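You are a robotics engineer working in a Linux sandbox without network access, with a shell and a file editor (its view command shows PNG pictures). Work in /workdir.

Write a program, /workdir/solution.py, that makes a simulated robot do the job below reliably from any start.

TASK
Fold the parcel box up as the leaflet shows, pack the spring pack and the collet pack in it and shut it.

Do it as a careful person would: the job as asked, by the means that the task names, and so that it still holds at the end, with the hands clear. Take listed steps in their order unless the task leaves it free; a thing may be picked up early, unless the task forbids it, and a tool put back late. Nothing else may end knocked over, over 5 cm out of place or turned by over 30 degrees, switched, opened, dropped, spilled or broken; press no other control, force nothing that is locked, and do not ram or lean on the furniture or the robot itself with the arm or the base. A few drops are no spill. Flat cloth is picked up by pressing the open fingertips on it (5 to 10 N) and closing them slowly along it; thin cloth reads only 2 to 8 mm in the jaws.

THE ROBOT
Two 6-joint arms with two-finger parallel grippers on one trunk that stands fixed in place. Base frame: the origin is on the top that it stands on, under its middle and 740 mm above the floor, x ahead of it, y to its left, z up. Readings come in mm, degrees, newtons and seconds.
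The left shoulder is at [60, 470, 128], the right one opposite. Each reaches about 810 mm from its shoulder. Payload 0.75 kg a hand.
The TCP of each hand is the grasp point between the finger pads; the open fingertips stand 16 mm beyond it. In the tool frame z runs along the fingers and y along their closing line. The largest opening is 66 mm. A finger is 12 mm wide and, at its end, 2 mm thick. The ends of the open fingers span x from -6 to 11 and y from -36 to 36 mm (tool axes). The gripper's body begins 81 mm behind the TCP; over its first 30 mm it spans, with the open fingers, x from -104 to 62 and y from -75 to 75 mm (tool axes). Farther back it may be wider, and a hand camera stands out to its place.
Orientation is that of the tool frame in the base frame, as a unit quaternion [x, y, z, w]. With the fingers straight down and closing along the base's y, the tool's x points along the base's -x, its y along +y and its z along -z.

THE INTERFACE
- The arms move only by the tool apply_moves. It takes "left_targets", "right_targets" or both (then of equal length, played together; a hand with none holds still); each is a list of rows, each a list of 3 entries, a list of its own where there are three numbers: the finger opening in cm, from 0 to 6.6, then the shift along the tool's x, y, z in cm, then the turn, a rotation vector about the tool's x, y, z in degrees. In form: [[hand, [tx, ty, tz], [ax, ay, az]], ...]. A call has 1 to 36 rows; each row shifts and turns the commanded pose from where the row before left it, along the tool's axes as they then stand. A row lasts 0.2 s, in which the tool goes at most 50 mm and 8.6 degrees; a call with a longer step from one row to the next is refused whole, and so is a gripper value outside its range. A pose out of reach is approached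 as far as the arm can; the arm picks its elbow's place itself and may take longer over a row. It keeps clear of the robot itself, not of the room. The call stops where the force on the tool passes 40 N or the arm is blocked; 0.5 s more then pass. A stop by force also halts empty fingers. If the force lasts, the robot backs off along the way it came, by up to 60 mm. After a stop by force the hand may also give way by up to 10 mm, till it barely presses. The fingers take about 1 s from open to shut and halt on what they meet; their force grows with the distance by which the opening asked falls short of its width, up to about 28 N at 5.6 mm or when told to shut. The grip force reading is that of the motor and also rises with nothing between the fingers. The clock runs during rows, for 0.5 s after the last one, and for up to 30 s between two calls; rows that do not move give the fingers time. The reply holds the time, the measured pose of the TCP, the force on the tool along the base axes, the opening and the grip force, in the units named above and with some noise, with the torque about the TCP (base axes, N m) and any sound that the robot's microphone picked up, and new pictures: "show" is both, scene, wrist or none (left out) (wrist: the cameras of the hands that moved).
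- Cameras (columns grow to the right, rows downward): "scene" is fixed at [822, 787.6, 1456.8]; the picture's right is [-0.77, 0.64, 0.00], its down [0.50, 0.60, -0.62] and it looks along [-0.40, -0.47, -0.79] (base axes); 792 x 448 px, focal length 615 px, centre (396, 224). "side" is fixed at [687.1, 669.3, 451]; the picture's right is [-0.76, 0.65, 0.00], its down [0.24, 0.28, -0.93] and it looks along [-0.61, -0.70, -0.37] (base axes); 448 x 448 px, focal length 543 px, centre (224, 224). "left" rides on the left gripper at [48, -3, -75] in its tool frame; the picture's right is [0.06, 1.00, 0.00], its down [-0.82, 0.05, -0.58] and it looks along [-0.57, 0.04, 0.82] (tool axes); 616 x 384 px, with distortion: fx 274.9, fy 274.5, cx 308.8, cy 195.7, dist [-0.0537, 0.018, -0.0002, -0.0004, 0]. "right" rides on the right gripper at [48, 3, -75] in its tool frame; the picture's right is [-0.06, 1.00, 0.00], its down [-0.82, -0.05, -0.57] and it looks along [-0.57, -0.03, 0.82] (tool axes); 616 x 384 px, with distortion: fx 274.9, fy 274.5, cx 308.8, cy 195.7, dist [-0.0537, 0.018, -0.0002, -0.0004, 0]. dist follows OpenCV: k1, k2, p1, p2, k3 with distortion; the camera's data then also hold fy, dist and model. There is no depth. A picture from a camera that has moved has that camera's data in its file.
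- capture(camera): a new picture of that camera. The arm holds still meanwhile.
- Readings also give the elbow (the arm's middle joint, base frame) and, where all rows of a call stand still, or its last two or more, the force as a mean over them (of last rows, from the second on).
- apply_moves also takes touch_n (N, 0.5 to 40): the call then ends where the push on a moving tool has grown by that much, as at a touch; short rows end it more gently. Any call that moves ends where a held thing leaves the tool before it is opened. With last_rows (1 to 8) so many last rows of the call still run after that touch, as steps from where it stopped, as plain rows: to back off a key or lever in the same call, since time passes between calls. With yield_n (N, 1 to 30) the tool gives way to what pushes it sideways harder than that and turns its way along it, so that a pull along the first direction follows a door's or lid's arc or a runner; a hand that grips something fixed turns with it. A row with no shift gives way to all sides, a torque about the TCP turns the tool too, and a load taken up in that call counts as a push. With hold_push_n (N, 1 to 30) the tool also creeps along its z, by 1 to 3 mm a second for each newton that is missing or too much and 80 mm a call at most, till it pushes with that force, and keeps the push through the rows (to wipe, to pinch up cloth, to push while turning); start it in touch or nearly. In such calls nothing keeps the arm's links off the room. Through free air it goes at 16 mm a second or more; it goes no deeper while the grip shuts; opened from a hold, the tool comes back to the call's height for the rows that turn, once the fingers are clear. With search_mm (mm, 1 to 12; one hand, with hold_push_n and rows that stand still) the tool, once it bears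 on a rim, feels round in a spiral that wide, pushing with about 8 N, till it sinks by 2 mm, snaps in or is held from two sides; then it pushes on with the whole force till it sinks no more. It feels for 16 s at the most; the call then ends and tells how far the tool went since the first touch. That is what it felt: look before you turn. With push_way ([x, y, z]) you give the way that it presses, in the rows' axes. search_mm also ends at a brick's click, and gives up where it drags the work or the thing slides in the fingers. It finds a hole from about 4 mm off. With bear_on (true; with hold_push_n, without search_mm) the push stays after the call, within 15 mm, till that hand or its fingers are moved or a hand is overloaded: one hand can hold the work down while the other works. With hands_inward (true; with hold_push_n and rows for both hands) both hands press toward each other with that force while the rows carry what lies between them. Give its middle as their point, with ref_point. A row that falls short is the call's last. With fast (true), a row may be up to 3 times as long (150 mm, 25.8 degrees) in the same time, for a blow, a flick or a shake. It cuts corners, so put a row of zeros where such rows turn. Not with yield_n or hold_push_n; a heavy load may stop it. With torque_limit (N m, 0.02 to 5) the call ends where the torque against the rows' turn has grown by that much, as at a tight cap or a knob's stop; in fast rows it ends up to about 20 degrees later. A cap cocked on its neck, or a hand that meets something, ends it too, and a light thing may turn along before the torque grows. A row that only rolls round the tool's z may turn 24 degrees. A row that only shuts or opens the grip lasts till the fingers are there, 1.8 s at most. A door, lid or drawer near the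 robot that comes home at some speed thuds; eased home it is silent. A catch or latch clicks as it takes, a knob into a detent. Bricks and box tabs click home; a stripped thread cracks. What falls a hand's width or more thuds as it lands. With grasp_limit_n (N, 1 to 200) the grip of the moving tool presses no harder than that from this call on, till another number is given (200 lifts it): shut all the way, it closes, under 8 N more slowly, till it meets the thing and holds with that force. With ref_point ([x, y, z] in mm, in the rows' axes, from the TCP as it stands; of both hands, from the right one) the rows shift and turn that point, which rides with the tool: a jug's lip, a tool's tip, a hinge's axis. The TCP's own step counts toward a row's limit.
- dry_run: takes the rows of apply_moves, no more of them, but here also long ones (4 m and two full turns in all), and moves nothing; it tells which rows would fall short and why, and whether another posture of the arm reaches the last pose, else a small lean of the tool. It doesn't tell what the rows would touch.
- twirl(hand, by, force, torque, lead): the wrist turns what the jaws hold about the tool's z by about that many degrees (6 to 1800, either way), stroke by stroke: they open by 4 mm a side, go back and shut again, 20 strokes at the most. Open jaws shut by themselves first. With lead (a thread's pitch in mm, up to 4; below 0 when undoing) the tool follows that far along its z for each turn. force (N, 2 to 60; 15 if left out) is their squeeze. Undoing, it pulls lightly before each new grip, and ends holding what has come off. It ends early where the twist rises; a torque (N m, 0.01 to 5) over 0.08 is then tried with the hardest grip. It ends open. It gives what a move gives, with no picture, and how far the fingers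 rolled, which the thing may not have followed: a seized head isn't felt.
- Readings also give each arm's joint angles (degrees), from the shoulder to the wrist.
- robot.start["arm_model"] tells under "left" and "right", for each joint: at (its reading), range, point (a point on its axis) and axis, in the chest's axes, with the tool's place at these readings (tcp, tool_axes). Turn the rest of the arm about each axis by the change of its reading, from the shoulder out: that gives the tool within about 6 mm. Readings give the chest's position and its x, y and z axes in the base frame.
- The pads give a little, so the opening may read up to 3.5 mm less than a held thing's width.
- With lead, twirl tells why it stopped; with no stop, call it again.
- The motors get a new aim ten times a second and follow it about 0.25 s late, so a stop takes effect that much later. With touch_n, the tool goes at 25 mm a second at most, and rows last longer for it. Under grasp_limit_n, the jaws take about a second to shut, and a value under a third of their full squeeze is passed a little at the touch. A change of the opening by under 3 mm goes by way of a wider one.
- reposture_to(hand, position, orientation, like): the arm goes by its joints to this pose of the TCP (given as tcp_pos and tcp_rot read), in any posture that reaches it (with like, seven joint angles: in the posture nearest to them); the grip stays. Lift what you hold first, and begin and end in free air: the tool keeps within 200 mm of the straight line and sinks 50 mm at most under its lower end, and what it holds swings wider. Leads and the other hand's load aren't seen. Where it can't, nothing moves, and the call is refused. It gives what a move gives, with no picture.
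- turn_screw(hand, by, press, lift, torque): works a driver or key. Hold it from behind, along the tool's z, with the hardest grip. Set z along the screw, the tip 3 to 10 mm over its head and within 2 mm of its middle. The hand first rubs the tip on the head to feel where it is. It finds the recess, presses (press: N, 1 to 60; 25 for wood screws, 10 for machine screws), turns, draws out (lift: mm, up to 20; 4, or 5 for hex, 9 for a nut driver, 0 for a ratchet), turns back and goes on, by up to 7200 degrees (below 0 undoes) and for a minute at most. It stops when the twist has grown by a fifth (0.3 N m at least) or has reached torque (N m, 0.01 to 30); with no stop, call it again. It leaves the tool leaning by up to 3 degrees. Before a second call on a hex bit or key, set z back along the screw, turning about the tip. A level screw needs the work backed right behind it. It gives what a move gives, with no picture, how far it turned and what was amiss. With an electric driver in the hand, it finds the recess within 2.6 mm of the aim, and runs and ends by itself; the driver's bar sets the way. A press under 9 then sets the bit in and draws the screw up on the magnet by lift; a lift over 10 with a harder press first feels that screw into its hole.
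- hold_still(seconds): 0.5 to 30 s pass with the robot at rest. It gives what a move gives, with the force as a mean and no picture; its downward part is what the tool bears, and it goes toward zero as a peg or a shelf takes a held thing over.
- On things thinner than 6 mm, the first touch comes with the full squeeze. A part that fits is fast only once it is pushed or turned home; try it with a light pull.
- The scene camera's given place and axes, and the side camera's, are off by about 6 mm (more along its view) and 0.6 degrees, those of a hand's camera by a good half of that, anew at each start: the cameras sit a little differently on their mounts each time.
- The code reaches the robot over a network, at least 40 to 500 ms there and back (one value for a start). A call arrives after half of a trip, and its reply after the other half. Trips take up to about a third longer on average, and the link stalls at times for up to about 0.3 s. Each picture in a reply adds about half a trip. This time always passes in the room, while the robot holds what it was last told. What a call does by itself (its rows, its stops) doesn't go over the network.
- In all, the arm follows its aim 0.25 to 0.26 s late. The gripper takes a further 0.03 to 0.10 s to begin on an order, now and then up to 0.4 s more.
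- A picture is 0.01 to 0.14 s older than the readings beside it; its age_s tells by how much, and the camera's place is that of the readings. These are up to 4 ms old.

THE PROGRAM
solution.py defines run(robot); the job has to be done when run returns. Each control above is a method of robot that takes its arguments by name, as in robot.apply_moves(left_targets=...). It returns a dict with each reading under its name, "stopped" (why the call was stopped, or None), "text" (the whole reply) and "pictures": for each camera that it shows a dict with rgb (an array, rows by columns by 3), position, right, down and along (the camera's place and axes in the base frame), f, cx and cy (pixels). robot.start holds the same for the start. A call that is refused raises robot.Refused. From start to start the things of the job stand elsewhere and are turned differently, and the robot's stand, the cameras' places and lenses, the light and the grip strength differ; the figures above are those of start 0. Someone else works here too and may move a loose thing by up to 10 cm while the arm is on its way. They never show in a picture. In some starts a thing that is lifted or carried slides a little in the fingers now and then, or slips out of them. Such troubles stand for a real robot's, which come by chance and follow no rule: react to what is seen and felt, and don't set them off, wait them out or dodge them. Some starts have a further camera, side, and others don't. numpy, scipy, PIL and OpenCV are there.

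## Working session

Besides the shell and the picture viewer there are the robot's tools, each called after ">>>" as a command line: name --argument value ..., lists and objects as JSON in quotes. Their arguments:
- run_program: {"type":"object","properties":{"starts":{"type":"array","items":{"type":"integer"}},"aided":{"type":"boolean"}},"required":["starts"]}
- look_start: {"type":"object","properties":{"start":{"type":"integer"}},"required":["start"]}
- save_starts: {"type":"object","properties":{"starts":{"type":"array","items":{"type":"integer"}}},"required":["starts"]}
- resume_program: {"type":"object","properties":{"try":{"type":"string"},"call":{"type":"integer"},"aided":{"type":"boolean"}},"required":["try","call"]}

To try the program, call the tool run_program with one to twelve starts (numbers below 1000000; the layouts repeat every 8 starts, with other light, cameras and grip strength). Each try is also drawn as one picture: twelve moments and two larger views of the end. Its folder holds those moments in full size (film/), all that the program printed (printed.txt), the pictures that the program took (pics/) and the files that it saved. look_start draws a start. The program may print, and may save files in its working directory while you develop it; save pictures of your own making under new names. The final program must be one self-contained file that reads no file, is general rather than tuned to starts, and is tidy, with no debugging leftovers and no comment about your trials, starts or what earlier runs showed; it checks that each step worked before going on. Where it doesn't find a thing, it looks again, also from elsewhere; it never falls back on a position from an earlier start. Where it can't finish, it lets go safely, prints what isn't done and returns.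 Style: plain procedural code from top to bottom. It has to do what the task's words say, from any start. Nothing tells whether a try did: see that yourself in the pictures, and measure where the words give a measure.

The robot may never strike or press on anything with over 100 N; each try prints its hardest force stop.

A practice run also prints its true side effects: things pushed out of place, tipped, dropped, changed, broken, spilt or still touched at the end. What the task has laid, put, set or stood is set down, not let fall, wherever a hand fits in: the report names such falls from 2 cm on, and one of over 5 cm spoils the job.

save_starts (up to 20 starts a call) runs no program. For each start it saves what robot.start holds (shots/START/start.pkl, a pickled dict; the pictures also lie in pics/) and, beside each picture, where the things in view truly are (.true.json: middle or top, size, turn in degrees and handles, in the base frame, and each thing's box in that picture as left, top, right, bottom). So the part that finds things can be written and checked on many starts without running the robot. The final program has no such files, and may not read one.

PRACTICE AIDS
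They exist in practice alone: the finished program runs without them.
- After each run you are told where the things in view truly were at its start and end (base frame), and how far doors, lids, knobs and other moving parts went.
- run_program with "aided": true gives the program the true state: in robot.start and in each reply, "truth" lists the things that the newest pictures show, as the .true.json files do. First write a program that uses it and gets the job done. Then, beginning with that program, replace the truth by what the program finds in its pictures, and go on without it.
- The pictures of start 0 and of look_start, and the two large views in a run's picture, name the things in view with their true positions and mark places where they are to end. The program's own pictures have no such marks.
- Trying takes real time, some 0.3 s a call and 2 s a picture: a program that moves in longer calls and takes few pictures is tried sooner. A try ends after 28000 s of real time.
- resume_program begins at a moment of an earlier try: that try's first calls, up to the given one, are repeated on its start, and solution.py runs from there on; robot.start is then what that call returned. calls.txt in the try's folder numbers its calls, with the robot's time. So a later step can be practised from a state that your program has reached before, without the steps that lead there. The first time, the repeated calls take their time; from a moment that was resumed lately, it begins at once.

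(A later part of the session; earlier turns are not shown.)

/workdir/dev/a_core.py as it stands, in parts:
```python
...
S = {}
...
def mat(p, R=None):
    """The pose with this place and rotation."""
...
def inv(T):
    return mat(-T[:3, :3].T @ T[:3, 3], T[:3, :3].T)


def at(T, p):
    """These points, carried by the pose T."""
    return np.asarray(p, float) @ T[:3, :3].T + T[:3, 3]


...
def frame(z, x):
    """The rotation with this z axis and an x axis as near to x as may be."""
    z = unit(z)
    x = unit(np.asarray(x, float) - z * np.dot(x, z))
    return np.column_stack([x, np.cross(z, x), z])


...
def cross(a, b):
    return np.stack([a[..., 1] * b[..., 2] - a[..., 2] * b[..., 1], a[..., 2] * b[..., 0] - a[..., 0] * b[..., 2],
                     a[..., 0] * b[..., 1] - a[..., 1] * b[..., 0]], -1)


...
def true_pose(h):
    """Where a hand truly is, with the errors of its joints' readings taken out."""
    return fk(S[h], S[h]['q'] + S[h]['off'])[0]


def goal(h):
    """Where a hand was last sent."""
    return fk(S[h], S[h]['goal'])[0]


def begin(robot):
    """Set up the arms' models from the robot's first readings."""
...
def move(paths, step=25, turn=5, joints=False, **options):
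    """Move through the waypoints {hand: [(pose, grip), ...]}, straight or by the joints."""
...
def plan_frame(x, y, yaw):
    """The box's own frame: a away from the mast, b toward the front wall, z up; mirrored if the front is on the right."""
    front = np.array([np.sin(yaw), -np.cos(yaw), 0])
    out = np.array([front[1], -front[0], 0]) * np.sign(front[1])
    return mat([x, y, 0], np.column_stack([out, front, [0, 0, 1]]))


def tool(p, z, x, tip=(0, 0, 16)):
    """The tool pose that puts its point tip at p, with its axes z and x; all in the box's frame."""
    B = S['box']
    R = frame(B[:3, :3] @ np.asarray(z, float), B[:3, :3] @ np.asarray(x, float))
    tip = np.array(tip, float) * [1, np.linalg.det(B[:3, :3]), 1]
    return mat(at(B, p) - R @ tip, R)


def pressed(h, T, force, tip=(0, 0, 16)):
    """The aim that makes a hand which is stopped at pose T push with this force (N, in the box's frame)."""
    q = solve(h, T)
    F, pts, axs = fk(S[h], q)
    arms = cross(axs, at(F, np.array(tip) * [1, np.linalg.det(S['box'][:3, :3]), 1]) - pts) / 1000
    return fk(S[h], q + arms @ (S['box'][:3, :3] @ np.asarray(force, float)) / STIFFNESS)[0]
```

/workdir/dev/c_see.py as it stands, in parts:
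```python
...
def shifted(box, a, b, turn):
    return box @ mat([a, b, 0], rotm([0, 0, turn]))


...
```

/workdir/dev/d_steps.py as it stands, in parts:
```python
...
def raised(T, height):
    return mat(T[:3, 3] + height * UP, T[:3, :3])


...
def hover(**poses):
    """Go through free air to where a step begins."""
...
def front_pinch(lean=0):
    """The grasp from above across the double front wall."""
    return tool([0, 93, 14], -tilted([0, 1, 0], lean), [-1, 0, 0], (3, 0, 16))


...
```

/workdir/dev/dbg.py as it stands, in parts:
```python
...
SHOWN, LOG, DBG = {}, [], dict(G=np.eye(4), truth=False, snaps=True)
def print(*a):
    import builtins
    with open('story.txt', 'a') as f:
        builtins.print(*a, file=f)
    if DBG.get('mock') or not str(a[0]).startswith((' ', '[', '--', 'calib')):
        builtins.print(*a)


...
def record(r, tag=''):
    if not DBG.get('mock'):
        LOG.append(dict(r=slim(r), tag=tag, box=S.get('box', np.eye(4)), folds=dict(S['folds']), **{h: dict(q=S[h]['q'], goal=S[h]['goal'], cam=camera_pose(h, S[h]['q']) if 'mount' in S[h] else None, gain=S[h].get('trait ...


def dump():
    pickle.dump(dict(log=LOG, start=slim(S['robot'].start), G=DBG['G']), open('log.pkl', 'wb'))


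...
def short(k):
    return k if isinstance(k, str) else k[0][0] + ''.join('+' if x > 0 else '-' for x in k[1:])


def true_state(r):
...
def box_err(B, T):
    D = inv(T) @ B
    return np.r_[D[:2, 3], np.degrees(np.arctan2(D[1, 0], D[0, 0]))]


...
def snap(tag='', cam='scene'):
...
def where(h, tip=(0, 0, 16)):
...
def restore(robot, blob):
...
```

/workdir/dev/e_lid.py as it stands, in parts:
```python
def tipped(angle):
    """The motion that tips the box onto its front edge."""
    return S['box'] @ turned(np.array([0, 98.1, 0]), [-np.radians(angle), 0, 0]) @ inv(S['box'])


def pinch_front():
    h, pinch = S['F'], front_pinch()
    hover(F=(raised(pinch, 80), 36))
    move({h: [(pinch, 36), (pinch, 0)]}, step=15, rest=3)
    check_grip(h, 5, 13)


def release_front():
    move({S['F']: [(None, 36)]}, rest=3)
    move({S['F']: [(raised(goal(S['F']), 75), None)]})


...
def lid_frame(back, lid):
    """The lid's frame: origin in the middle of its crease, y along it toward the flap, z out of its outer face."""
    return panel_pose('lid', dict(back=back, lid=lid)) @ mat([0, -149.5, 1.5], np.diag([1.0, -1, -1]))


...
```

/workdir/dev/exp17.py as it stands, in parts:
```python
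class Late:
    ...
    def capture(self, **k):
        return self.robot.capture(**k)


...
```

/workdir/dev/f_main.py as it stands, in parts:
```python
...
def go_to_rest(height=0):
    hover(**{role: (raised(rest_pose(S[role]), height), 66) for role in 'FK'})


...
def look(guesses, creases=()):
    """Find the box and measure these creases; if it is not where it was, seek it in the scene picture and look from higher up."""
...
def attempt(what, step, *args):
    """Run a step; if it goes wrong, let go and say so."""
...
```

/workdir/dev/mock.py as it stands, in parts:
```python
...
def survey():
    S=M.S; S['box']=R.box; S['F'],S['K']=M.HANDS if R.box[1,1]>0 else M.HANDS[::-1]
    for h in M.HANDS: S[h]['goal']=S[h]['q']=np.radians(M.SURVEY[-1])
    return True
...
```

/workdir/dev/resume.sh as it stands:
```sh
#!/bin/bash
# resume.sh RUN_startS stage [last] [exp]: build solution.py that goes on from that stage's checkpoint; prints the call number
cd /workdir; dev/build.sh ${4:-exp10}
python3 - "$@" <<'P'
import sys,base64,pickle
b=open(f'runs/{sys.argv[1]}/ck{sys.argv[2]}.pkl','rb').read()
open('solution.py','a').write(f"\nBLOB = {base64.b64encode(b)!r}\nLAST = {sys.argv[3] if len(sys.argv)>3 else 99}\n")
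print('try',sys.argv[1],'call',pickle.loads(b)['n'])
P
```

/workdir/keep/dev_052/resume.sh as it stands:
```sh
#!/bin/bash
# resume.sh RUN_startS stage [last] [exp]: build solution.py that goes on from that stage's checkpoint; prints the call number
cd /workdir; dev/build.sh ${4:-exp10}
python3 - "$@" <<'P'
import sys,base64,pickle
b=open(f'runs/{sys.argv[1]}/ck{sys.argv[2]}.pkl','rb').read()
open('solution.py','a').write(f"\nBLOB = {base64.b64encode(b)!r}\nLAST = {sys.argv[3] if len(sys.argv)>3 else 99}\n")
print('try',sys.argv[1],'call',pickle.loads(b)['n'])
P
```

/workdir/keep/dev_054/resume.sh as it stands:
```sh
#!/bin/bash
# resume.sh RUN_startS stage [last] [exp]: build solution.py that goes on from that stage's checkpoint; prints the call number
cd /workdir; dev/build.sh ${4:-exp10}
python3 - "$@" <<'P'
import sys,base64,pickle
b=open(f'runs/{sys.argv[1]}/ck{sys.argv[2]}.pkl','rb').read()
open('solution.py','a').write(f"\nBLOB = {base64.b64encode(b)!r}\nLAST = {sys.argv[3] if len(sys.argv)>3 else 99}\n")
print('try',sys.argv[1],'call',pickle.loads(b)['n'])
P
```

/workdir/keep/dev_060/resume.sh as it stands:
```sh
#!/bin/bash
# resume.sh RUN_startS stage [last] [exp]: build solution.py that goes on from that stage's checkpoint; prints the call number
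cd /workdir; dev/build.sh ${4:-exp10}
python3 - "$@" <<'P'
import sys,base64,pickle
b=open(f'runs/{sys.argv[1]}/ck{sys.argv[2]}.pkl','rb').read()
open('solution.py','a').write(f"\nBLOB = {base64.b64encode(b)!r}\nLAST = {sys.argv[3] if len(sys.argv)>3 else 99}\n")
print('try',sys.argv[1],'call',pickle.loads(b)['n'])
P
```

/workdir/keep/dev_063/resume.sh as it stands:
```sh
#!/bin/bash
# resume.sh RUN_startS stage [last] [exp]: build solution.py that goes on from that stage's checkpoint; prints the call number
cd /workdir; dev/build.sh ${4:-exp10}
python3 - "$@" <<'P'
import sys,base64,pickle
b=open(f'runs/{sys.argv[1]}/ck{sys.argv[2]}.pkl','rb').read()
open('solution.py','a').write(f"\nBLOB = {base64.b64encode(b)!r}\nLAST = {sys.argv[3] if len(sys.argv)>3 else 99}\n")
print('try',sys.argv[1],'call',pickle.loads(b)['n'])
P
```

>>> resume_program --try "063_start69" --call 345 --aided true

```text
start 69: the program ran to its end; ended at 926 s after 13 calls; force stops 0; side effects: spares parcel lid is still touched; picture: runs/065_start69/film.png
truly, at the start (base frame, mm): parcel box middle [212.0, 14.0, 2.0], turned -169.0 degrees; spring pack middle [4.0, 331.0, 9.0], turned 149.0 degrees; parcel box inside top [212.0, 12.0, 3.0], turned -169.0 degrees; collet pack middle [189.0, 345.0, 9.0], turned -164.0 degrees; parcel box lid flap middle [280.0, -334.0, 2.0], turned to 0.0 degrees (shut 90.0, open 0.0); parcel box left front ear middle [304.0, 157.0, 2.0], turned to -0.0 degrees (shut 90.0, open 0.0); parcel box left lid wing middle [364.0, -206.0, 2.0], turned to 0.0 degrees (shut 90.0, open 0.0); parcel box inner wall middle [177.0, 193.0, 2.0], turned to -0.0 degrees (shut 90.0, open 0.0); parcel box lid middle [258.0, -223.0, 2.0], turned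 to 0.0 degrees (shut 90.0, open 0.0); parcel box wall top middle [182.0, 164.0, 2.0], turned to -0.0 degrees (shut 90.0, open 0.0); parcel box front wall middle [188.0, 135.0, 2.0], turned to -0.0 degrees (shut 90.0, open 0.0); parcel box right lid wing middle [153.0, -247.0, 2.0], turned to 0.0 degrees (shut 90.0, open 0.0); parcel box left side middle [328.0, 36.0, 2.0], turned to 0.0 degrees (shut 90.0, open 0.0); parcel box left back ear middle [351.0, -84.0, 2.0], turned to 0.0 degrees (shut 90.0, open 0.0); parcel box right front ear middle [72.0, 111.0, 2.0], turned to -0.0 degrees (shut 90.0, open 0.0); parcel box back wall middle [235.0, -107.0, 2.0], turned to -0.0 degrees (shut 90.0, open 0.0)
truly, at the end (base frame, mm): parcel box middle [206.0, 141.0, 2.0], turned -154.0 degrees; spring pack middle [221.0, 110.0, 12.0], turned -153.0 degrees; parcel box inside top [206.0, 140.0, 3.0], turned -154.0 degrees; collet pack middle [193.0, 169.0, 12.0], turned -155.0 degrees; parcel box left lid wing middle [321.0, 130.0, 139.0], turned to 54.5 degrees (shut 90.0, open 0.0); parcel box lid middle [240.0, 71.0, 141.0], turned to 27.8 degrees (shut 90.0, open 0.0); parcel box right lid wing middle [146.0, 46.0, 139.0], turned to 66.4 degrees (shut 90.0, open 0.0); parcel box lid flap middle [219.0, 114.0, 235.0], turned to 53.6 degrees (shut 90.0, open 0.0); parcel box left back ear middle [303.0, 84.0, 29.0], turned to 88.8 degrees (shut 90.0, open 0.0); parcel box back wall middle [250.0, 50.0, 28.0], turned to 79.7 degrees (shut 90.0, open 0.0); parcel box right side middle [123.0, 101.0, 28.0], turned to 88.8 degrees (shut 90.0, open 0.0); parcel box left side middle [288.0, 182.0, 28.0], turned to 88.7 degrees (shut 90.0, open 0.0); parcel box wall top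 middle [165.0, 225.0, 55.0], turned to 83.9 degrees (shut 90.0, open 0.0); parcel box right front ear middle [108.0, 197.0, 29.0], turned to 89.8 degrees (shut 90.0, open 0.0); parcel box right back ear middle [190.0, 29.0, 29.0], turned to 88.8 degrees (shut 90.0, open 0.0); parcel box inner wall middle [166.0, 222.0, 29.0], turned to 95.2 degrees (shut 90.0, open 0.0)
truly, parts that move: parcel box lid flap turns from 90 (shut) to 0 (open) degrees: 0 at the start, -12.4 to 119.4 on the way, 53.6 at the end; parcel box left front ear turns from 90 (shut) to 0 (open) degrees: -0 at the start, -0.9 to 139.7 on the way, 89.6 at the end; parcel box left lid wing turns from 90 (shut) to 0 (open) degrees: 0 at the start, -0.1 to 108.4 on the way, 54.5 at the end; parcel box inner wall turns from 90 (shut) to 0 (open) degrees: -0 at the start, -0 to 100.3 on the way, 95.2 at the end; parcel box lid turns from 90 (shut) to 0 (open) degrees: 0 at the start, -1.6 to 40.2 on the way, 27.8 at the end; parcel box wall top turns from 90 (shut) to 0 (open) degrees: -0 at the start, -0.4 to 97 on the way, 83.9 at the end; parcel box front wall turns from 90 (shut) to 0 (open) degrees: -0 at the start, -0.5 to 96.6 on the way, 89.5 at the end; parcel box right lid wing turns from 90 (shut) to 0 (open) degrees: 0 at the start, 0 to 119.8 on the way, 66.4 at the end
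ASTRAY left (np.float64(157.02381344869644), np.float64(91.28893057688504))
ASTRAY right (np.float64(341.3078872358178), np.float64(45.11875696680556))
ASTRAY left (np.float64(94.44332531542902), np.float64(0.34869002418422207))
```

```bash
cd /workdir; cat runs/065_start69/story.txt; ls runs/065_start69/pics
```

```text
ASTRAY left (np.float64(157.02381344869644), np.float64(91.28893057688504))
ASTRAY right (np.float64(341.3078872358178), np.float64(45.11875696680556))
ASTRAY left (np.float64(94.44332531542902), np.float64(0.34869002418422207))
  [13] squeezed [-11.   14.9   8.9]  back=90 e+-=90 e-+=90 e--=90 flap=54 inner=95 lid=20 s+=89 s-=89 top=84 w+=67 w-=110
      l at[-85.6 -17.2 173.4] off[-8.9 -3.  -0.3] F[-6.5 -5.6  0.2] g9
      r at[ 56.2 -24.6 187.7] off[15.2 -5.7  1.7] F[14.5  8.9  0.8] g66.0
  [15] piece 5/20 [-13.3  15.7  10.8]  lid=28 w-=120
      l at[-82.8   1.7 158.2] off[ -4.5 -39.8  59.4] F[-6.3 -6.4  0.3] g0.0
      r at[ 51.9  -3.3 177. ] off[ 12.8 -50.3  62.5] F[-0.7 -9.5  0. ] g66.0
  [17] piece 10/20 [-12.4  15.2  11.4]  front=90 lid=35 w+=75 w-=117
      l at[-84.1  18.2 140.1] off[ -5.8 -23.3  41.3] F[-4.5 -5.6 -0.1] g0.0
      r at[ 51.9  16.  157.7] off[ 12.8 -31.   43.2] F[ -2.3 -11.9   0.7] g66.0
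  [19] piece 15/20 [-9.4 22.1 12.4]  lid=40
      l at[-82.8  30.9 118.6] off[ -4.5 -10.6  19.8] F[-4.3  0.2  4.1] g0.0
      r at[ 53.7  32.4 148.4] off[ 14.6 -14.7  33.9] F[ -0.4 -13.9   7.8] g66.0
  [21] piece 20/20 [-18.6  40.   16.3]  w-=82
      l at[-80.2  39.8  98.6] off[-1.9 -1.7 -0.2] F[-1.3 -0.3  3.5] g0.0
      r at[ 46.9  45.9 139.2] off[ 7.9 -1.1 24.7] F[ -2.6 -13.9  12.5] g66.0
  [23] lowered [-18.6  40.   16.3] 
      l at[-80.2  39.8  98.6] off[-1.9 -1.7 -0.2] F[-1.3 -0.3  3.5] g0.0
      r at[ 46.9  45.9 139.2] off[ 7.9 -1.1 24.7] F[ -2.6 -13.9  12.5] g66.0
  [26] end [-29.6  73.8  27. ]  back=80 lid=28 w+=54 w-=66
401_scene.json
401_scene.png
403_scene.json
403_scene.png
405_scene.json
405_scene.png
407_scene.json
407_scene.png
409_scene.json
409_scene.png
410_scene.json
410_scene.png
413_scene.json
413_scene.png
```

```bash
cd /workdir; ls -la --time-style=full-iso runs/065_start69 runs/065_start69/pics | cut -c30-; python3 - <<'E'
import cv2,numpy as np
d='runs/065_start69/pics/'
ims=[cv2.resize(cv2.imread(f'{d}{n}_scene.png')[90:330,300:600],None,fx=2,fy=2,interpolation=cv2.INTER_CUBIC) for n in (401,403,405,409)]
cv2.imwrite('m.png',np.vstack([np.hstack(ims[:2]),np.hstack(ims[2:])]))
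E
sed -n 80,140p dev/mock.py
```

```text
 4096 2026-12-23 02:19:04.930388400 +0000 .
 4096 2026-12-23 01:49:53.814304686 +0000 ..
 8393 1970-01-01 00:00:00.000000000 +0000 calls.txt
 4096 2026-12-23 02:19:04.922388400 +0000 film
62125 1970-01-01 00:00:00.000000000 +0000 film.png
75954 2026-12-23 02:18:05.974615310 +0000 log.pkl
 4096 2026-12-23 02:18:05.954432700 +0000 pics
  229 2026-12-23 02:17:33.266384018 +0000 printed.txt
15163 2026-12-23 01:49:53.825188185 +0000 solution.py
 1568 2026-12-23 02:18:05.966385582 +0000 story.txt



96 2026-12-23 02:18:05.954432700 +0000 .
96 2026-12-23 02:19:04.930388400 +0000 ..
94 1970-01-01 00:00:00.000000000 +0000 401_scene.json
48 1970-01-01 00:00:00.000000000 +0000 401_scene.png
94 1970-01-01 00:00:00.000000000 +0000 403_scene.json
60 1970-01-01 00:00:00.000000000 +0000 403_scene.png
94 1970-01-01 00:00:00.000000000 +0000 405_scene.json
87 1970-01-01 00:00:00.000000000 +0000 405_scene.png
94 1970-01-01 00:00:00.000000000 +0000 407_scene.json
88 1970-01-01 00:00:00.000000000 +0000 407_scene.png
94 1970-01-01 00:00:00.000000000 +0000 409_scene.json
76 1970-01-01 00:00:00.000000000 +0000 409_scene.png
94 1970-01-01 00:00:00.000000000 +0000 410_scene.json
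61 1970-01-01 00:00:00.000000000 +0000 410_scene.png
94 1970-01-01 00:00:00.000000000 +0000 413_scene.json
68 1970-01-01 00:00:00.000000000 +0000 413_scene.png
def pack_at(name):
    x,y,a=(eval(os.environ['PACKS']) if 'PACKS' in os.environ else PK[int(sys.argv[1])%8])[name!='spring']
    return NOW.setdefault(name,M.mat([x,y,0],M.rotm([0,0,np.radians(a)])))
def find_pack(name):
    M.go_to_rest()
    if os.environ.get('SEEK'):
        for x in (130,0): M.hover(F=M.over_pack(M.mat([x,270*M.S['box'][1,1],0]),190))
    P=pack_at(name); M.hover(F=M.over_pack(P,115)); return P,None
_dp,_cp=M.draw_pack,M.carry_pack
def draw_pack(P,shift):
    _dp(P,shift); print('draw',P[:2,3],shift); P[:3,3]+=shift
def carry_pack(name,P):
    NOW[name]=_cp(name,P); return NOW[name]
M.draw_pack=draw_pack; M.carry_pack=carry_pack; M.see_pack=lambda v,name,*a:pack_at(name); M.glance=lambda h:[None]
M.survey=survey; M.look=lambda g,*a:(M.go_to_rest(),M.S.update(folds=dict(g[0]),clicks=2)); M.check_grip=lambda *a:None; M.find_pack=find_pack
for h in M.HANDS: R.r[h+'_grip_width']=46
_st=M.stages
if os.environ.get('FROM'):
    _sec=M.secure; _n=[0]
    def sec(*a):
        _n[0]+=1; M.play=play if _n[0]>int(os.environ['FROM']) else quick; _sec(*a)
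    def quick(tracks,**o):
        for h,t in tracks.items():
            if t: M.S[h]['goal'],M.S[h]['grip']=t[-1]; M.S[h]['q']=t[-1][0]
    M.secure=sec
exec(os.environ.get('PATCH',''))
M.run(R); print('calls',R.n,'time',round(R.t))
```

View /workdir/m.png

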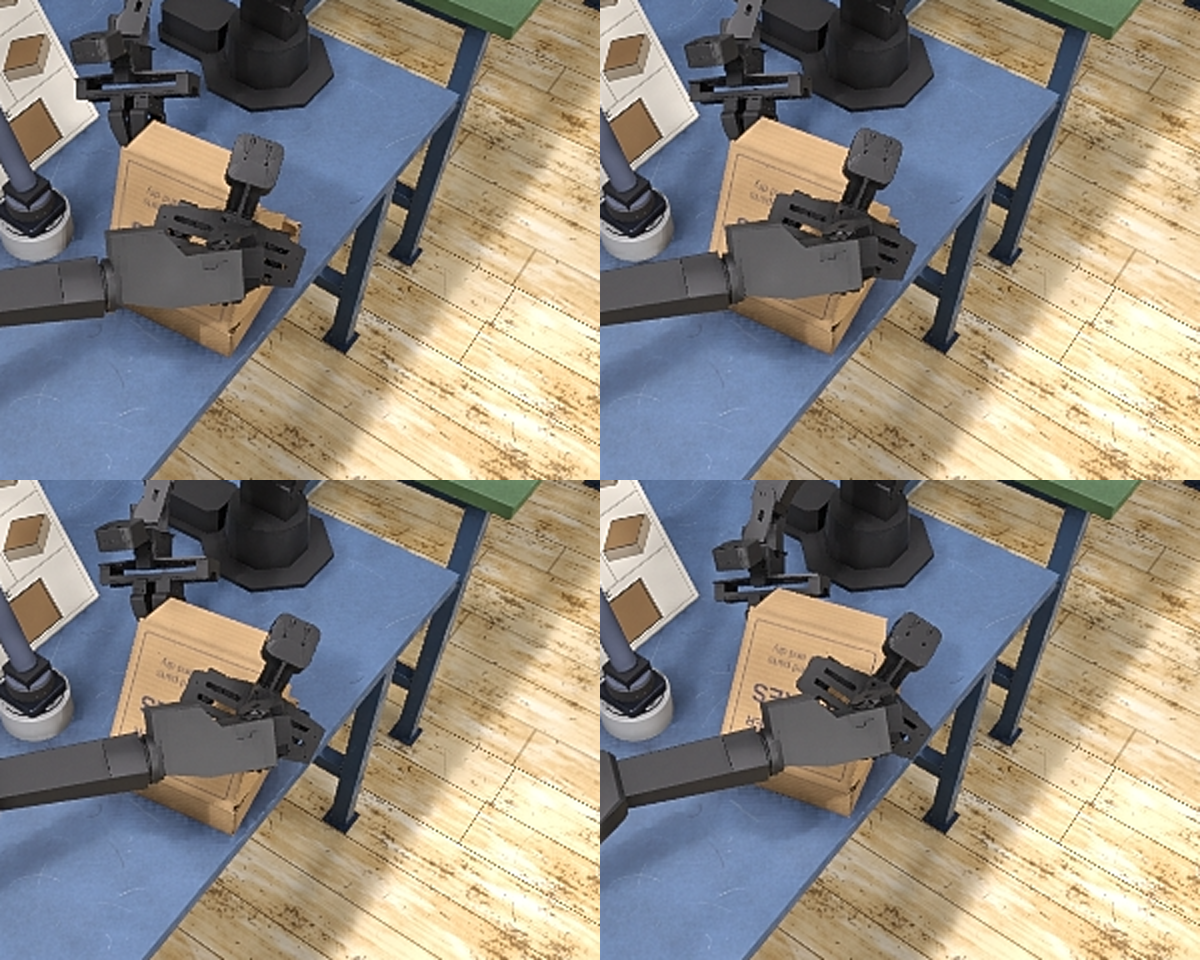

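```bash
cd /workdir
cat > dev/exp18.py <<'E'


def old_tuck():
    h, k = S['F'], S['K']

    def lid_at(angle):
        back = min(90, angle - np.interp(angle, [30, 115], [7, 28])) if angle < 118 else 90
        return lid_frame(back, angle - back)

    def corner(angle, a, off=0, force=0):
        L = lid_at(angle)
        slant, dive = np.radians([np.interp(angle, [30, 115, 150], [66, 20, -10]), np.interp(angle, [30, 80], [8, 27])])
        line, out = np.array([np.cos(dive), 0, -np.sin(dive)]), np.array([np.sin(dive), 0, np.cos(dive)])
        z = -np.cos(slant) * out - np.sin(slant) * np.array([0, 1, 0])
        x = np.cross(z, line)
        middle = np.array([a, 148, off + 1.5]) + line * [-33, 33, 33]
        T = tool(at(L, middle), L[:3, :3] @ z, L[:3, :3] @ x * -np.sign(x[1]), (3, 0, 16))
        return (pressed(k, T, [-force, 0, 0]) if force else T), 66

    def finger(angle, a, force=0):
        T = tool(at(lid_at(angle), [-a, 142, -28]), [0.47, -0.62, -0.62], [0, 1, -1], (3, 0, 16))
        return (pressed(h, T, [force, 0, 0]) if force else T), 0

    under, pinch = corner(30, 125, 25)[0], front_pinch()
    tip = np.clip((34 - S['folds']['back'] - S['folds']['lid']) / 2, 0, 12)
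    pinch_front()
    hover(K=(raised(under @ mat([0, 0, -70]), 165), 66))
    move({h: [(tipped(tip) @ pinch, 0)]}, turn=3)
    move({k: [(under @ mat([0, 0, -70]), 66), (under, 66)]})
    move({h: [(pinch, 0)], k: [corner(30, 125)]}, step=8, turn=3)
    move({k: [corner(t, 125) for t in np.linspace(35, 115, 15)]}, step=15, turn=4)
    snap('raised'); where(k)
    release_front()
    snap('released'); where(k)
    hover(F=(finger(115, 135)[0] @ mat([0, 0, -60]), 0))
    move({h: [finger(115, 122)]}, free=[h])
    snap('beside')
    move({h: [finger(115, 108)], k: [corner(115, 108)]}, step=6, rest=1)
    snap('108'); where(h); where(k)
    move({h: [finger(115, 96, 2.5)], k: [corner(115, 95, 0, 2.5)]}, step=6, rest=1)
    snap('95'); where(h); where(k)
    move({h: [finger(115, 84, 5)], k: [corner(115, 82, 0, 5)]}, step=6, rest=2)
    snap('squeezed'); where(h); where(k)


def run(robot):
    restore(robot, BLOB)
    try:
        look([S['folds']])
        attempt('tuck', old_tuck)
    finally:
        dump()
E
dev/resume.sh 064_start69 16 99 exp18
```

```text
try 064_start69 call 353
```

>>> resume_program --try "063_start69" --call 333 --aided true

```text
start 69: the program ran to its end; ended at 920 s after 22 calls; force stops 0; side effects: spares parcel right dust is still touched; spares parcel left dust is still touched; picture: runs/066_start69/film.png
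truly, at the start (base frame, mm): parcel box middle [212.0, 14.0, 2.0], turned -169.0 degrees; spring pack middle [4.0, 331.0, 9.0], turned 149.0 degrees; parcel box inside top [212.0, 12.0, 3.0], turned -169.0 degrees; collet pack middle [189.0, 345.0, 9.0], turned -164.0 degrees; parcel box lid flap middle [280.0, -334.0, 2.0], turned to 0.0 degrees (shut 90.0, open 0.0); parcel box left front ear middle [304.0, 157.0, 2.0], turned to -0.0 degrees (shut 90.0, open 0.0); parcel box left lid wing middle [364.0, -206.0, 2.0], turned to 0.0 degrees (shut 90.0, open 0.0); parcel box inner wall middle [177.0, 193.0, 2.0], turned to -0.0 degrees (shut 90.0, open 0.0); parcel box lid middle [258.0, -223.0, 2.0], turned to 0.0 degrees (shut 90.0, open 0.0); parcel box wall top middle [182.0, 164.0, 2.0], turned to -0.0 degrees (shut 90.0, open 0.0); parcel box front wall middle [188.0, 135.0, 2.0], turned to -0.0 degrees (shut 90.0, open 0.0); parcel box right lid wing middle [153.0, -247.0, 2.0], turned to 0.0 degrees (shut 90.0, open 0.0); parcel box left side middle [328.0, 36.0, 2.0], turned to 0.0 degrees (shut 90.0, open 0.0); parcel box left back ear middle [351.0, -84.0, 2.0], turned to 0.0 degrees (shut 90.0, open 0.0); parcel box right front ear middle [72.0, 111.0, 2.0], turned to -0.0 degrees (shut 90.0, open 0.0); parcel box back wall middle [235.0, -107.0, 2.0], turned to -0.0 degrees (shut 90.0, open 0.0)
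truly, at the end (base frame, mm): parcel box middle [231.0, 74.0, 2.0], turned -177.0 degrees; spring pack middle [232.0, 41.0, 12.0], turned -176.0 degrees; parcel box inside top [231.0, 72.0, 3.0], turned -177.0 degrees; collet pack middle [229.0, 106.0, 12.0], turned -177.0 degrees; parcel box right lid wing middle [151.0, 25.0, 137.0], turned to 104.2 degrees (shut 90.0, open 0.0); parcel box left lid wing middle [317.0, 34.0, 137.0], turned to 96.3 degrees (shut 90.0, open 0.0); parcel box lid flap middle [231.0, 62.0, 232.0], turned to 53.1 degrees (shut 90.0, open 0.0); parcel box lid middle [234.0, 9.0, 141.0], turned to 20.0 degrees (shut 90.0, open 0.0); parcel box right side middle [139.0, 69.0, 28.0], turned to 88.8 degrees (shut 90.0, open 0.0); parcel box left back ear middle [298.0, -16.0, 29.0], turned to 89.9 degrees (shut 90.0, open 0.0); parcel box right back ear middle [173.0, -23.0, 29.0], turned to 89.9 degrees (shut 90.0, open 0.0); parcel box left side middle [323.0, 78.0, 28.0], turned to 88.8 degrees (shut 90.0, open 0.0); parcel box wall top middle [226.0, 167.0, 55.0], turned to 83.5 degrees (shut 90.0, open 0.0); parcel box right front ear middle [163.0, 164.0, 29.0], turned to 89.6 degrees (shut 90.0, open 0.0); parcel box back wall middle [235.0, -23.0, 28.0], turned to 90.3 degrees (shut 90.0, open 0.0); parcel box inner wall middle [226.0, 163.0, 29.0], turned to 95.6 degrees (shut 90.0, open 0.0)
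truly, parts that move: parcel box lid flap turns from 90 (shut) to 0 (open) degrees: 0 at the start, -12.4 to 119.4 on the way, 53.1 at the end; parcel box left front ear turns from 90 (shut) to 0 (open) degrees: -0 at the start, -0.9 to 139.7 on the way, 89.6 at the end; parcel box left lid wing turns from 90 (shut) to 0 (open) degrees: 0 at the start, -0.1 to 108.4 on the way, 96.3 at the end; parcel box inner wall turns from 90 (shut) to 0 (open) degrees: -0 at the start, -0 to 100.3 on the way, 95.6 at the end; parcel box lid turns from 90 (shut) to 0 (open) degrees: 0 at the start, -1.6 to 23.8 on the way, 20 at the end; parcel box wall top turns from 90 (shut) to 0 (open) degrees: -0 at the start, -0.4 to 97 on the way, 83.5 at the end; parcel box front wall turns from 90 (shut) to 0 (open) degrees: -0 at the start, -0.5 to 96.6 on the way, 89.5 at the end; parcel box right lid wing turns from 90 (shut) to 0 (open) degrees: 0 at the start, 0 to 107.6 on the way, 104.2 at the end
```

```bash
cd /workdir; cat runs/066_start69/story.txt
```

```text
[2] t=879 look q0.51 [229.1  62.4] err[0.3 0.5 0. ] moved[ 0.1 -1.9 -0.1] | back=25 e++=90 e+-=82 e-+=90 e--=82 flap=61 front=90 inner=96 top=83 w+=54 w-=54
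  [10] raised [ 0.6 -2.6  0.1]  back=90 e+-=90 lid=24 s+=89 s-=89
      r at[ 95.8 -24.7 185.4] off[ 0.6 -2.1  0.5] F[-8.4 -9.  -2. ] g66.0
  [13] released [ 0.4 -1.8  0.3] 
      r at[ 95.9 -24.2 185.8] off[ 0.8 -1.6  0.9] F[-6.2 -7.7 -2.1] g65.9
  [16] beside [ 0.4 -0.8  0.8]  e--=90 flap=53
  [18] 108 [2.1 4.7 3.1]  lid=20 w-=58
      l at[-109.7  -16.6  172.2] off[-1.7 -0.5 -1.1] F[-2.5 -8.3 -0.2] g0.0
      r at[ 80.9 -25.1 189. ] off[ 2.7 -2.5  4. ] F[10.5  9.1  1.2] g66.0
  [20] 95 [0.3 6.9 3.7]  w+=72 w-=78
      l at[-95.8 -16.9 172.3] off[-3.5 -1.6 -1.2] F[-4.1 -7.6  0. ] g0.0
      r at[ 67.2 -24.  188.8] off[ 7.6 -3.5  3.3] F[11.5  8.6  1.3] g66.0
  [22] squeezed [-3.8  8.4  3.9]  w+=96 w-=104
      l at[-84.2 -16.2 173.5] off[-7.4 -2.  -0.2] F[-6.8 -5.7 -0.1] g0.0
      r at[ 53.6 -23.4 189.4] off[12.5 -4.5  3.5] F[10.8  5.6 -1.6] g66.0
```

```bash
cd /workdir
cat > dev/exp19.py <<'E'


P = dict(top=120, at=108, rk=28, rf=24, extra=4, end=100, side=6, fwd=1.5, down=2, lift=2, low=152, err=(0, 0, 0))


def new_tuck():
    h, k = S['F'], S['K']

    def lid_at(angle):
        back = min(90, angle - np.interp(angle, [30, 115], [7, 28])) if angle < 118 else 90
        return lid_frame(back, angle - back)

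    def on_wing(wing, r, clear):
        t = np.radians(wing)
        return 87 + r * np.cos(t) + (1.5 + clear) * np.sin(t), r * np.sin(t) - 1.5 * np.cos(t)

    def load(L, s, share):
        return share * (L[:3, :3] @ [-s * P['side'], -P['down'], -P['fwd']])

    def corner(angle, a, d, off=0, share=0, lift=0):
        L = lid_at(angle)
        slant, dive = np.radians(np.interp(angle, [30, 115, 150], [66, 20, -10])), np.arcsin((d + 1.5 + lift) / 66)
        line, out = np.array([np.cos(dive), 0, -np.sin(dive)]), np.array([np.sin(dive), 0, np.cos(dive)])
        z = -np.cos(slant) * out - np.sin(slant) * np.array([0, 1, 0])
        x = np.cross(z, line)
        T = tool(at(L, [a, 146, off - d] - 33 * line), L[:3, :3] @ z, L[:3, :3] @ x * -np.sign(x[1]), (3, 0, 16))
        return (pressed(k, T, load(L, 1, share)) if share else T), 66

    def finger(angle, a, d, share=0):
        L = lid_at(angle)
        T = tool(at(L, [-a, 142, -d]), [0.47, -0.62, -0.62], [0, 1, -1], (3, 0, 16))
        return (pressed(h, T, load(L, -1, share)) if share else T), 0

    def squeeze(angle, t):
        wing = 54 + t * (P['end'] - 54)
        return (finger(angle, *on_wing(wing, P['rf'] + P['extra'] * t, 1.5 + 3 * (1 - t)), t),
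                corner(angle, *on_wing(wing, P['rk'] + P['extra'] * t, 0), 0, t, P['lift'] * t))

    def both(poses, **o):
        move({h: [p[0] for p in poses], k: [p[1] for p in poses]}, **o)

    d0, A = on_wing(54, P['rk'], 0)[1], P['at']
    under, pinch = corner(30, 125, 8, 25)[0], front_pinch()
    tip = np.clip((34 - S['folds']['back'] - S['folds']['lid']) / 2, 0, 12)
    pinch_front()
    hover(K=(raised(under @ mat([0, 0, -70]), 165), 66))
    move({h: [(tipped(tip) @ pinch, 0)]}, turn=3)
    move({k: [(under @ mat([0, 0, -70]), 66), (under, 66)]})
    move({h: [(pinch, 0)], k: [corner(30, 125, 8)]}, step=8, turn=3)
    S['box'] = shifted(S['box'], *np.multiply(P['err'], [1, 1, np.pi / 180]))
    move({k: [corner(t, np.interp(t, [30, 100], [125, 112]), np.interp(t, [30, 80], [8, d0])) for t in [*np.linspace(35, P['top'], 15), A]]}, step=15, turn=4)
    snap('raised'); where(k)
    release_front()
    hover(F=(finger(A, 135, 18)[0] @ mat([0, 0, -60]), 0))
    move({h: [finger(A, 120, 18)]}, free=[h])
    both([squeeze(A, t) for t in (0, 0.25, 0.5)], step=6)
    snap('half'); where(h); where(k)
    both([squeeze(A, t) for t in (0.75, 1)], step=6, rest=2)
    snap('squeezed'); where(h); where(k)
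    both([squeeze(t, 1) for t in np.linspace(A, 130, 6)], step=8, turn=3)
    snap('130'); where(h); where(k)
    both([squeeze(t, 1) for t in np.linspace(134, P['low'], 6)], step=8, turn=3)
    snap('lowered'); where(h); where(k)
    move({h: [finger(152, 90, 28), finger(152, 115, 28)], k: [corner(152, 90, 30), corner(152, 100, 30)]}, step=8)
    move({h: [(raised(goal(h), 90), None)], k: [(raised(goal(k), 50), None)]})
    snap('end')


def run(robot):
    restore(robot, BLOB)
    P.update(globals().get('Q', {}))
    try:
        look([S['folds']])
        attempt('tuck', new_tuck)
    finally:
        dump()
E
cat > dev/t_tuck.py <<'E'
"""t_tuck.py LAYOUT fn: mock clearances of one function from the state before the tuck."""
import sys,os
fn=sys.argv.pop(2)
os.environ['PATCH']=f'''
def run(robot):
    M.begin(robot); survey(); S=M.S; side=np.sign(S['box'][1,1]); S['box']=M.plan_frame(float(os.environ.get('X',226)),66*side,np.pi*(side>0))
    S['folds'].update({{'front':90,'top':84,'inner':95,'back':24,'flap':60,**{{k:89 for k in M.PANELS if k[0] in ('side','ear')}},('wing',1):55,('wing',-1):55}})
    M.go_to_rest(); M.P.update(getattr(M,'Q',{{}})) if hasattr(M,'P') else 0; M.{fn}(); M.go_to_rest()
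M.run=run
'''
exec(open('dev/mock.py').read())
E
dev/resume.sh 064_start69 16 99 exp19; python3 dev/t_tuck.py 5 new_tuck;  python3 dev/t_tuck.py 5 tuck_wings
```

```text
try 064_start69 call 353
11 new_tuck:1723 l.big-mast=19
12 new_tuck:1724 l.big-mast=7 l.rail-mast=5
13 both:1709 l.rail-mast=5 l.big-mast=12
14 both:1709 l.rail-mast=19
calls 19 time 50
calls 17 time 47
```

```bash
cd /workdir; sed -i 's/P = dict(top=120, at=108/P = dict(top=123, at=115/' dev/exp19.py; dev/resume.sh 064_start69 16 99 exp19; X=220 python3 dev/t_tuck.py 5 new_tuck
```

```text
try 064_start69 call 353
12 new_tuck:1724 l.big-mast=15
13 both:1709 l.big-mast=19
calls 19 time 49
```

>>> resume_program --try "063_start69" --call 333 --aided true

```text
start 69: the program ran to its end; ended at 929 s after 25 calls; force stops 0; side effects: none; picture: runs/067_start69/film.png
truly, at the start (base frame, mm): parcel box middle [212.0, 14.0, 2.0], turned -169.0 degrees; spring pack middle [4.0, 331.0, 9.0], turned 149.0 degrees; parcel box inside top [212.0, 12.0, 3.0], turned -169.0 degrees; collet pack middle [189.0, 345.0, 9.0], turned -164.0 degrees; parcel box lid flap middle [280.0, -334.0, 2.0], turned to 0.0 degrees (shut 90.0, open 0.0); parcel box left front ear middle [304.0, 157.0, 2.0], turned to -0.0 degrees (shut 90.0, open 0.0); parcel box left lid wing middle [364.0, -206.0, 2.0], turned to 0.0 degrees (shut 90.0, open 0.0); parcel box inner wall middle [177.0, 193.0, 2.0], turned to -0.0 degrees (shut 90.0, open 0.0); parcel box lid middle [258.0, -223.0, 2.0], turned to 0.0 degrees (shut 90.0, open 0.0); parcel box wall top middle [182.0, 164.0, 2.0], turned to -0.0 degrees (shut 90.0, open 0.0); parcel box front wall middle [188.0, 135.0, 2.0], turned to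 -0.0 degrees (shut 90.0, open 0.0); parcel box right lid wing middle [153.0, -247.0, 2.0], turned to 0.0 degrees (shut 90.0, open 0.0); parcel box left side middle [328.0, 36.0, 2.0], turned to 0.0 degrees (shut 90.0, open 0.0); parcel box left back ear middle [351.0, -84.0, 2.0], turned to 0.0 degrees (shut 90.0, open 0.0); parcel box right front ear middle [72.0, 111.0, 2.0], turned to -0.0 degrees (shut 90.0, open 0.0); parcel box back wall middle [235.0, -107.0, 2.0], turned to -0.0 degrees (shut 90.0, open 0.0)
truly, at the end (base frame, mm): parcel box middle [240.0, 69.0, 2.0], turned -175.0 degrees; spring pack middle [243.0, 38.0, 12.0], turned -174.0 degrees; parcel box inside top [240.0, 68.0, 3.0], turned -175.0 degrees; collet pack middle [237.0, 103.0, 12.0], turned -175.0 degrees; parcel box left lid wing middle [328.0, 74.0, 85.0], turned to 86.9 degrees (shut 90.0, open 0.0); parcel box lid flap middle [232.0, 151.0, 140.0], turned to 51.2 degrees (shut 90.0, open 0.0); parcel box lid middle [241.0, 52.0, 101.0], turned to 59.0 degrees (shut 90.0, open 0.0); parcel box right lid wing middle [152.0, 57.0, 85.0], turned to 86.9 degrees (shut 90.0, open 0.0); parcel box left side middle [331.0, 78.0, 28.0], turned to 88.8 degrees (shut 90.0, open 0.0); parcel box wall top middle [231.0, 163.0, 55.0], turned to 83.6 degrees (shut 90.0, open 0.0); parcel box left front ear middle [293.0, 168.0, 29.0], turned to 89.6 degrees (shut 90.0, open 0.0); parcel box inner wall middle [231.0, 159.0, 29.0], turned to 95.5 degrees (shut 90.0, open 0.0); parcel box right side middle [148.0, 61.0, 28.0], turned to 88.8 degrees (shut 90.0, open 0.0); parcel box front wall middle [230.0, 166.0, 28.0], turned to 89.5 degrees (shut 90.0, open 0.0); parcel box left back ear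 middle [311.0, -17.0, 29.0], turned to 90.0 degrees (shut 90.0, open 0.0); parcel box back wall middle [249.0, -26.0, 28.0], turned to 90.5 degrees (shut 90.0, open 0.0)
truly, parts that move: parcel box lid flap turns from 90 (shut) to 0 (open) degrees: 0 at the start, 0 to 60.7 on the way, 51.2 at the end; parcel box left front ear turns from 90 (shut) to 0 (open) degrees: -0 at the start, -0 to 89.9 on the way, 89.6 at the end; parcel box left lid wing turns from 90 (shut) to 0 (open) degrees: 0 at the start, 0 to 96.7 on the way, 86.9 at the end; parcel box inner wall turns from 90 (shut) to 0 (open) degrees: -0 at the start, -0 to 97.2 on the way, 95.5 at the end; parcel box lid turns from 90 (shut) to 0 (open) degrees: 0 at the start, -1.2 to 59 on the way, 59 at the end; parcel box wall top turns from 90 (shut) to 0 (open) degrees: -0 at the start, -0 to 83.6 on the way, 83.6 at the end; parcel box front wall turns from 90 (shut) to 0 (open) degrees: -0 at the start, -0 to 89.6 on the way, 89.5 at the end; parcel box right lid wing turns from 90 (shut) to 0 (open) degrees: 0 at the start, 0 to 112.5 on the way, 86.9 at the end
```

```bash
cd /workdir; cat $(ls -d runs/*/ | tail -1)story.txt
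```

```text
[2] t=879 look q0.51 [229.1  62.5] err[0.2 0.6 0. ] moved[ 0.1 -1.9 -0.1] | back=25 e++=90 e+-=82 e-+=90 e--=82 flap=61 front=90 inner=96 top=83 w+=54 w-=54
  [10] raised [ 0.2 -2.4  0.1]  back=90 e+-=90 lid=24 s+=89 s-=89
      r at[ 81.  -27.7 188. ] off[ 0.3 -1.3  3.5] F[8.1 9.3 1.5] g65.9
  [16] half [-4.8  6.   5.1]  e--=90 flap=51 w+=72 w-=84
      l at[-96.6 -19.  172.6] off[-3.7 -1.7 -0.7] F[-4.1 -7.6  1.1] g0.2
      r at[ 62.6 -24.2 182.9] off[ 3.5 -2.8  1.1] F[-4.4 -7.3 -1.1] g66.0
  [18] squeezed [-4.8  6.   5.1]  w+=97 w-=105
      l at[-84.9 -16.1 170.7] off[-8.5 -3.  -0.1] F[-8.  -7.9  0.4] g0.2
      r at[ 54.8 -23.6 182. ] off[13.3 -4.8  1.8] F[-0.4 -6.9 -2. ] g66.0
  [20] 130 [-4.3  5.6  5.5]  lid=38 w-=111
      l at[-83.1  13.6 145. ] off[-5.4 -3.2 -0.2] F[-6.1 -6.6  0.4] g0.2
      r at[ 53.2   9.9 158.8] off[12.3 -4.2  3. ] F[ -2.7 -10.3   0.1] g66.0
  [22] lowered [-1.3  2.5  7.1] tilt1 lid=59
      l at[-83.4  40.6  95.6] off[-4.7 -1.5 -1.8] F[-4.5  2.1  2.5] g0.2
      r at[ 53.2  41.1 115.3] off[12.8 -3.8  7. ] F[ -4.2 -12.8   2.3] g66.0
  [25] end [5.5 4.4 6.7]  w+=87 w-=87
```

```bash
cd /workdir; cat >> dev/dbg.py <<'E'


def tips(tag):
    """Fingertips (a, l, d) in the lid's true frame."""
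    if DBG.get('mock'):
        return
    r = S['robot'].capture(camera='scene')
    record(r, tag)
    B, f, things = true_state(r)
    SHOWN.update(f)
    L = inv((S['box'] if B is None else B) @ lid_frame(SHOWN['back'], SHOWN['lid']))
    m = np.linalg.det(S['box'][:3, :3])
    pts = [at(L @ true_pose(h), [3, y * S['last'][h + '_grip_width'] / 2, 16]) * [1, 1, -1] for h, y in ((S['F'], 0), (S['K'], 1), (S['K'], -1))]
    pts[1:] = sorted(pts[1:], key=lambda p: -p[0])
    print(f'  {tag:8s}', '' if B is None else box_err(B, S['box']), f"t{things.get('parcel box', {}).get('tilt')}", *[f'{short(k)}={SHOWN[k]:.0f}' for k in ('back', 'lid', ('wing', 1), ('wing', -1))], *[p.round().astype(int) for p in pts])
E
python3 - <<'E'
s=open('dev/exp19.py').read()
s=s.replace("snap('raised'); where(k)","tips('raised')").replace("    hover(F=(finger(A, 135","    tips('released')\n    hover(F=(finger(A, 135")
s=s.replace("""    both([squeeze(A, t) for t in (0, 0.25, 0.5)], step=6)
    snap('half'); where(h); where(k)
""","""    tips('beside')
    for t in (0, 0.15, 0.3, 0.5):
        both([squeeze(A, t)], step=6)
        tips(f't{t}')
""")
import re
s=re.sub(r"snap\('(\w+)'\); where\(h\); where\(k\)",r"tips('\1')",s)
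open('dev/exp19.py','w').write(s)
E
dev/resume.sh 064_start69 16 99 exp19; X=220 python3 dev/t_tuck.py 5 new_tuck
```

```text
try 064_start69 call 353
12 new_tuck:1740 l.big-mast=15
13 both:1724 l.big-mast=19
calls 22 time 52
```

>>> resume_program --try "063_start69" --call 333 --aided true

```text
start 69: the program ran to its end; ended at 932 s after 33 calls; force stops 0; side effects: none; picture: runs/068_start69/film.png
truly, at the start (base frame, mm): parcel box middle [212.0, 14.0, 2.0], turned -169.0 degrees; spring pack middle [4.0, 331.0, 9.0], turned 149.0 degrees; parcel box inside top [212.0, 12.0, 3.0], turned -169.0 degrees; collet pack middle [189.0, 345.0, 9.0], turned -164.0 degrees; parcel box lid flap middle [280.0, -334.0, 2.0], turned to 0.0 degrees (shut 90.0, open 0.0); parcel box left front ear middle [304.0, 157.0, 2.0], turned to -0.0 degrees (shut 90.0, open 0.0); parcel box left lid wing middle [364.0, -206.0, 2.0], turned to 0.0 degrees (shut 90.0, open 0.0); parcel box inner wall middle [177.0, 193.0, 2.0], turned to -0.0 degrees (shut 90.0, open 0.0); parcel box lid middle [258.0, -223.0, 2.0], turned to 0.0 degrees (shut 90.0, open 0.0); parcel box wall top middle [182.0, 164.0, 2.0], turned to -0.0 degrees (shut 90.0, open 0.0); parcel box front wall middle [188.0, 135.0, 2.0], turned to -0.0 degrees (shut 90.0, open 0.0); parcel box right lid wing middle [153.0, -247.0, 2.0], turned to 0.0 degrees (shut 90.0, open 0.0); parcel box left side middle [328.0, 36.0, 2.0], turned to 0.0 degrees (shut 90.0, open 0.0); parcel box left back ear middle [351.0, -84.0, 2.0], turned to 0.0 degrees (shut 90.0, open 0.0); parcel box right front ear middle [72.0, 111.0, 2.0], turned to -0.0 degrees (shut 90.0, open 0.0); parcel box back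 wall middle [235.0, -107.0, 2.0], turned to -0.0 degrees (shut 90.0, open 0.0)
truly, at the end (base frame, mm): parcel box middle [240.0, 67.0, 2.0], turned -176.0 degrees; spring pack middle [242.0, 35.0, 12.0], turned -175.0 degrees; parcel box inside top [240.0, 66.0, 3.0], turned -176.0 degrees; collet pack middle [237.0, 101.0, 12.0], turned -176.0 degrees; parcel box left lid wing middle [328.0, 71.0, 84.0], turned to 86.9 degrees (shut 90.0, open 0.0); parcel box lid flap middle [234.0, 150.0, 138.0], turned to 51.0 degrees (shut 90.0, open 0.0); parcel box lid middle [241.0, 51.0, 100.0], turned to 59.6 degrees (shut 90.0, open 0.0); parcel box right lid wing middle [152.0, 58.0, 84.0], turned to 86.9 degrees (shut 90.0, open 0.0); parcel box left side middle [331.0, 74.0, 28.0], turned to 88.8 degrees (shut 90.0, open 0.0); parcel box wall top middle [233.0, 161.0, 55.0], turned to 83.6 degrees (shut 90.0, open 0.0); parcel box left front ear middle [295.0, 165.0, 29.0], turned to 89.6 degrees (shut 90.0, open 0.0); parcel box inner wall middle [233.0, 157.0, 29.0], turned to 95.6 degrees (shut 90.0, open 0.0); parcel box front wall middle [233.0, 164.0, 28.0], turned to 89.5 degrees (shut 90.0, open 0.0); parcel box right side middle [148.0, 61.0, 28.0], turned to 88.8 degrees (shut 90.0, open 0.0); parcel box left back ear middle [309.0, -21.0, 29.0], turned to 90.0 degrees (shut 90.0, open 0.0); parcel box back wall middle [247.0, -29.0, 28.0], turned to 90.4 degrees (shut 90.0, open 0.0)
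truly, parts that move: parcel box lid flap turns from 90 (shut) to 0 (open) degrees: 0 at the start, 0 to 60.7 on the way, 51 at the end; parcel box left front ear turns from 90 (shut) to 0 (open) degrees: -0 at the start, -0 to 89.9 on the way, 89.6 at the end; parcel box left lid wing turns from 90 (shut) to 0 (open) degrees: 0 at the start, 0 to 99.8 on the way, 86.9 at the end; parcel box inner wall turns from 90 (shut) to 0 (open) degrees: -0 at the start, -0 to 97.2 on the way, 95.6 at the end; parcel box lid turns from 90 (shut) to 0 (open) degrees: 0 at the start, -1.2 to 59.7 on the way, 59.6 at the end; parcel box wall top turns from 90 (shut) to 0 (open) degrees: -0 at the start, -0 to 83.6 on the way, 83.6 at the end; parcel box front wall turns from 90 (shut) to 0 (open) degrees: -0 at the start, -0 to 89.6 on the way, 89.5 at the end; parcel box right lid wing turns from 90 (shut) to 0 (open) degrees: 0 at the start, 0 to 107.8 on the way, 86.9 at the end
```

```bash
cd /workdir; cat $(ls -d runs/*/ | tail -1)story.txt
```

```text
[2] t=879 look q0.51 [229.1  62.5] err[0.2 0.6 0. ] moved[ 0.1 -1.9 -0.1] | back=25 e++=90 e+-=82 e-+=90 e--=82 flap=61 front=90 inner=96 top=83 w+=54 w-=54
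  raised   [ 0.8 -2.4 -0.1] t0 back=90 lid=24 w+=54 w-=54 [  0  41 190] [112 149  20] [ 50 149  -2]
  released [ 0.8 -2.3 -0.1] t0 back=90 lid=23 w+=54 w-=54 [  0 109 160] [112 149  21] [ 50 149  -2]
  beside   [ 0.5 -1.3  0.6] t0 back=90 lid=22 w+=54 w-=54 [-121  140   23] [112 150  20] [ 50 150  -2]
  t0       [ 2.5 -1.   1.2] t0 back=90 lid=23 w+=54 w-=59 [-111  139   23] [104 147  19] [ 41 148  -3]
  t0.15    [1.4 1.  2.5] t0 back=90 lid=22 w+=64 w-=65 [-107  139   26] [ 99 143  20] [ 38 144  -3]
  t0.3     [-0.3  3.4  3.4] t0 back=90 lid=22 w+=68 w-=73 [-101  139   29] [ 98 141  20] [ 37 143  -5]
  t0.5     [-2.   4.1  4. ] t0 back=90 lid=23 w+=77 w-=81 [-95 139  30] [ 94 141  21] [ 34 143  -6]
  squeezed [-3.   3.3  4. ] t0 back=90 lid=24 w+=100 w-=104 [-82 139  31] [ 85 141  23] [ 27 143  -9]
  130      [-2.9  3.4  3.9] t0 back=90 lid=39 w+=100 w-=107 [-80 140  36] [ 84 139  30] [ 26 143  -2]
  lowered  [0.7 0.5 5.9] t0 back=90 lid=59 w+=100 w-=108 [-80 146  44] [ 85 138  33] [ 27 144   1]
  [33] end [5.4 2.3 5.2]  w+=87 w-=87
```

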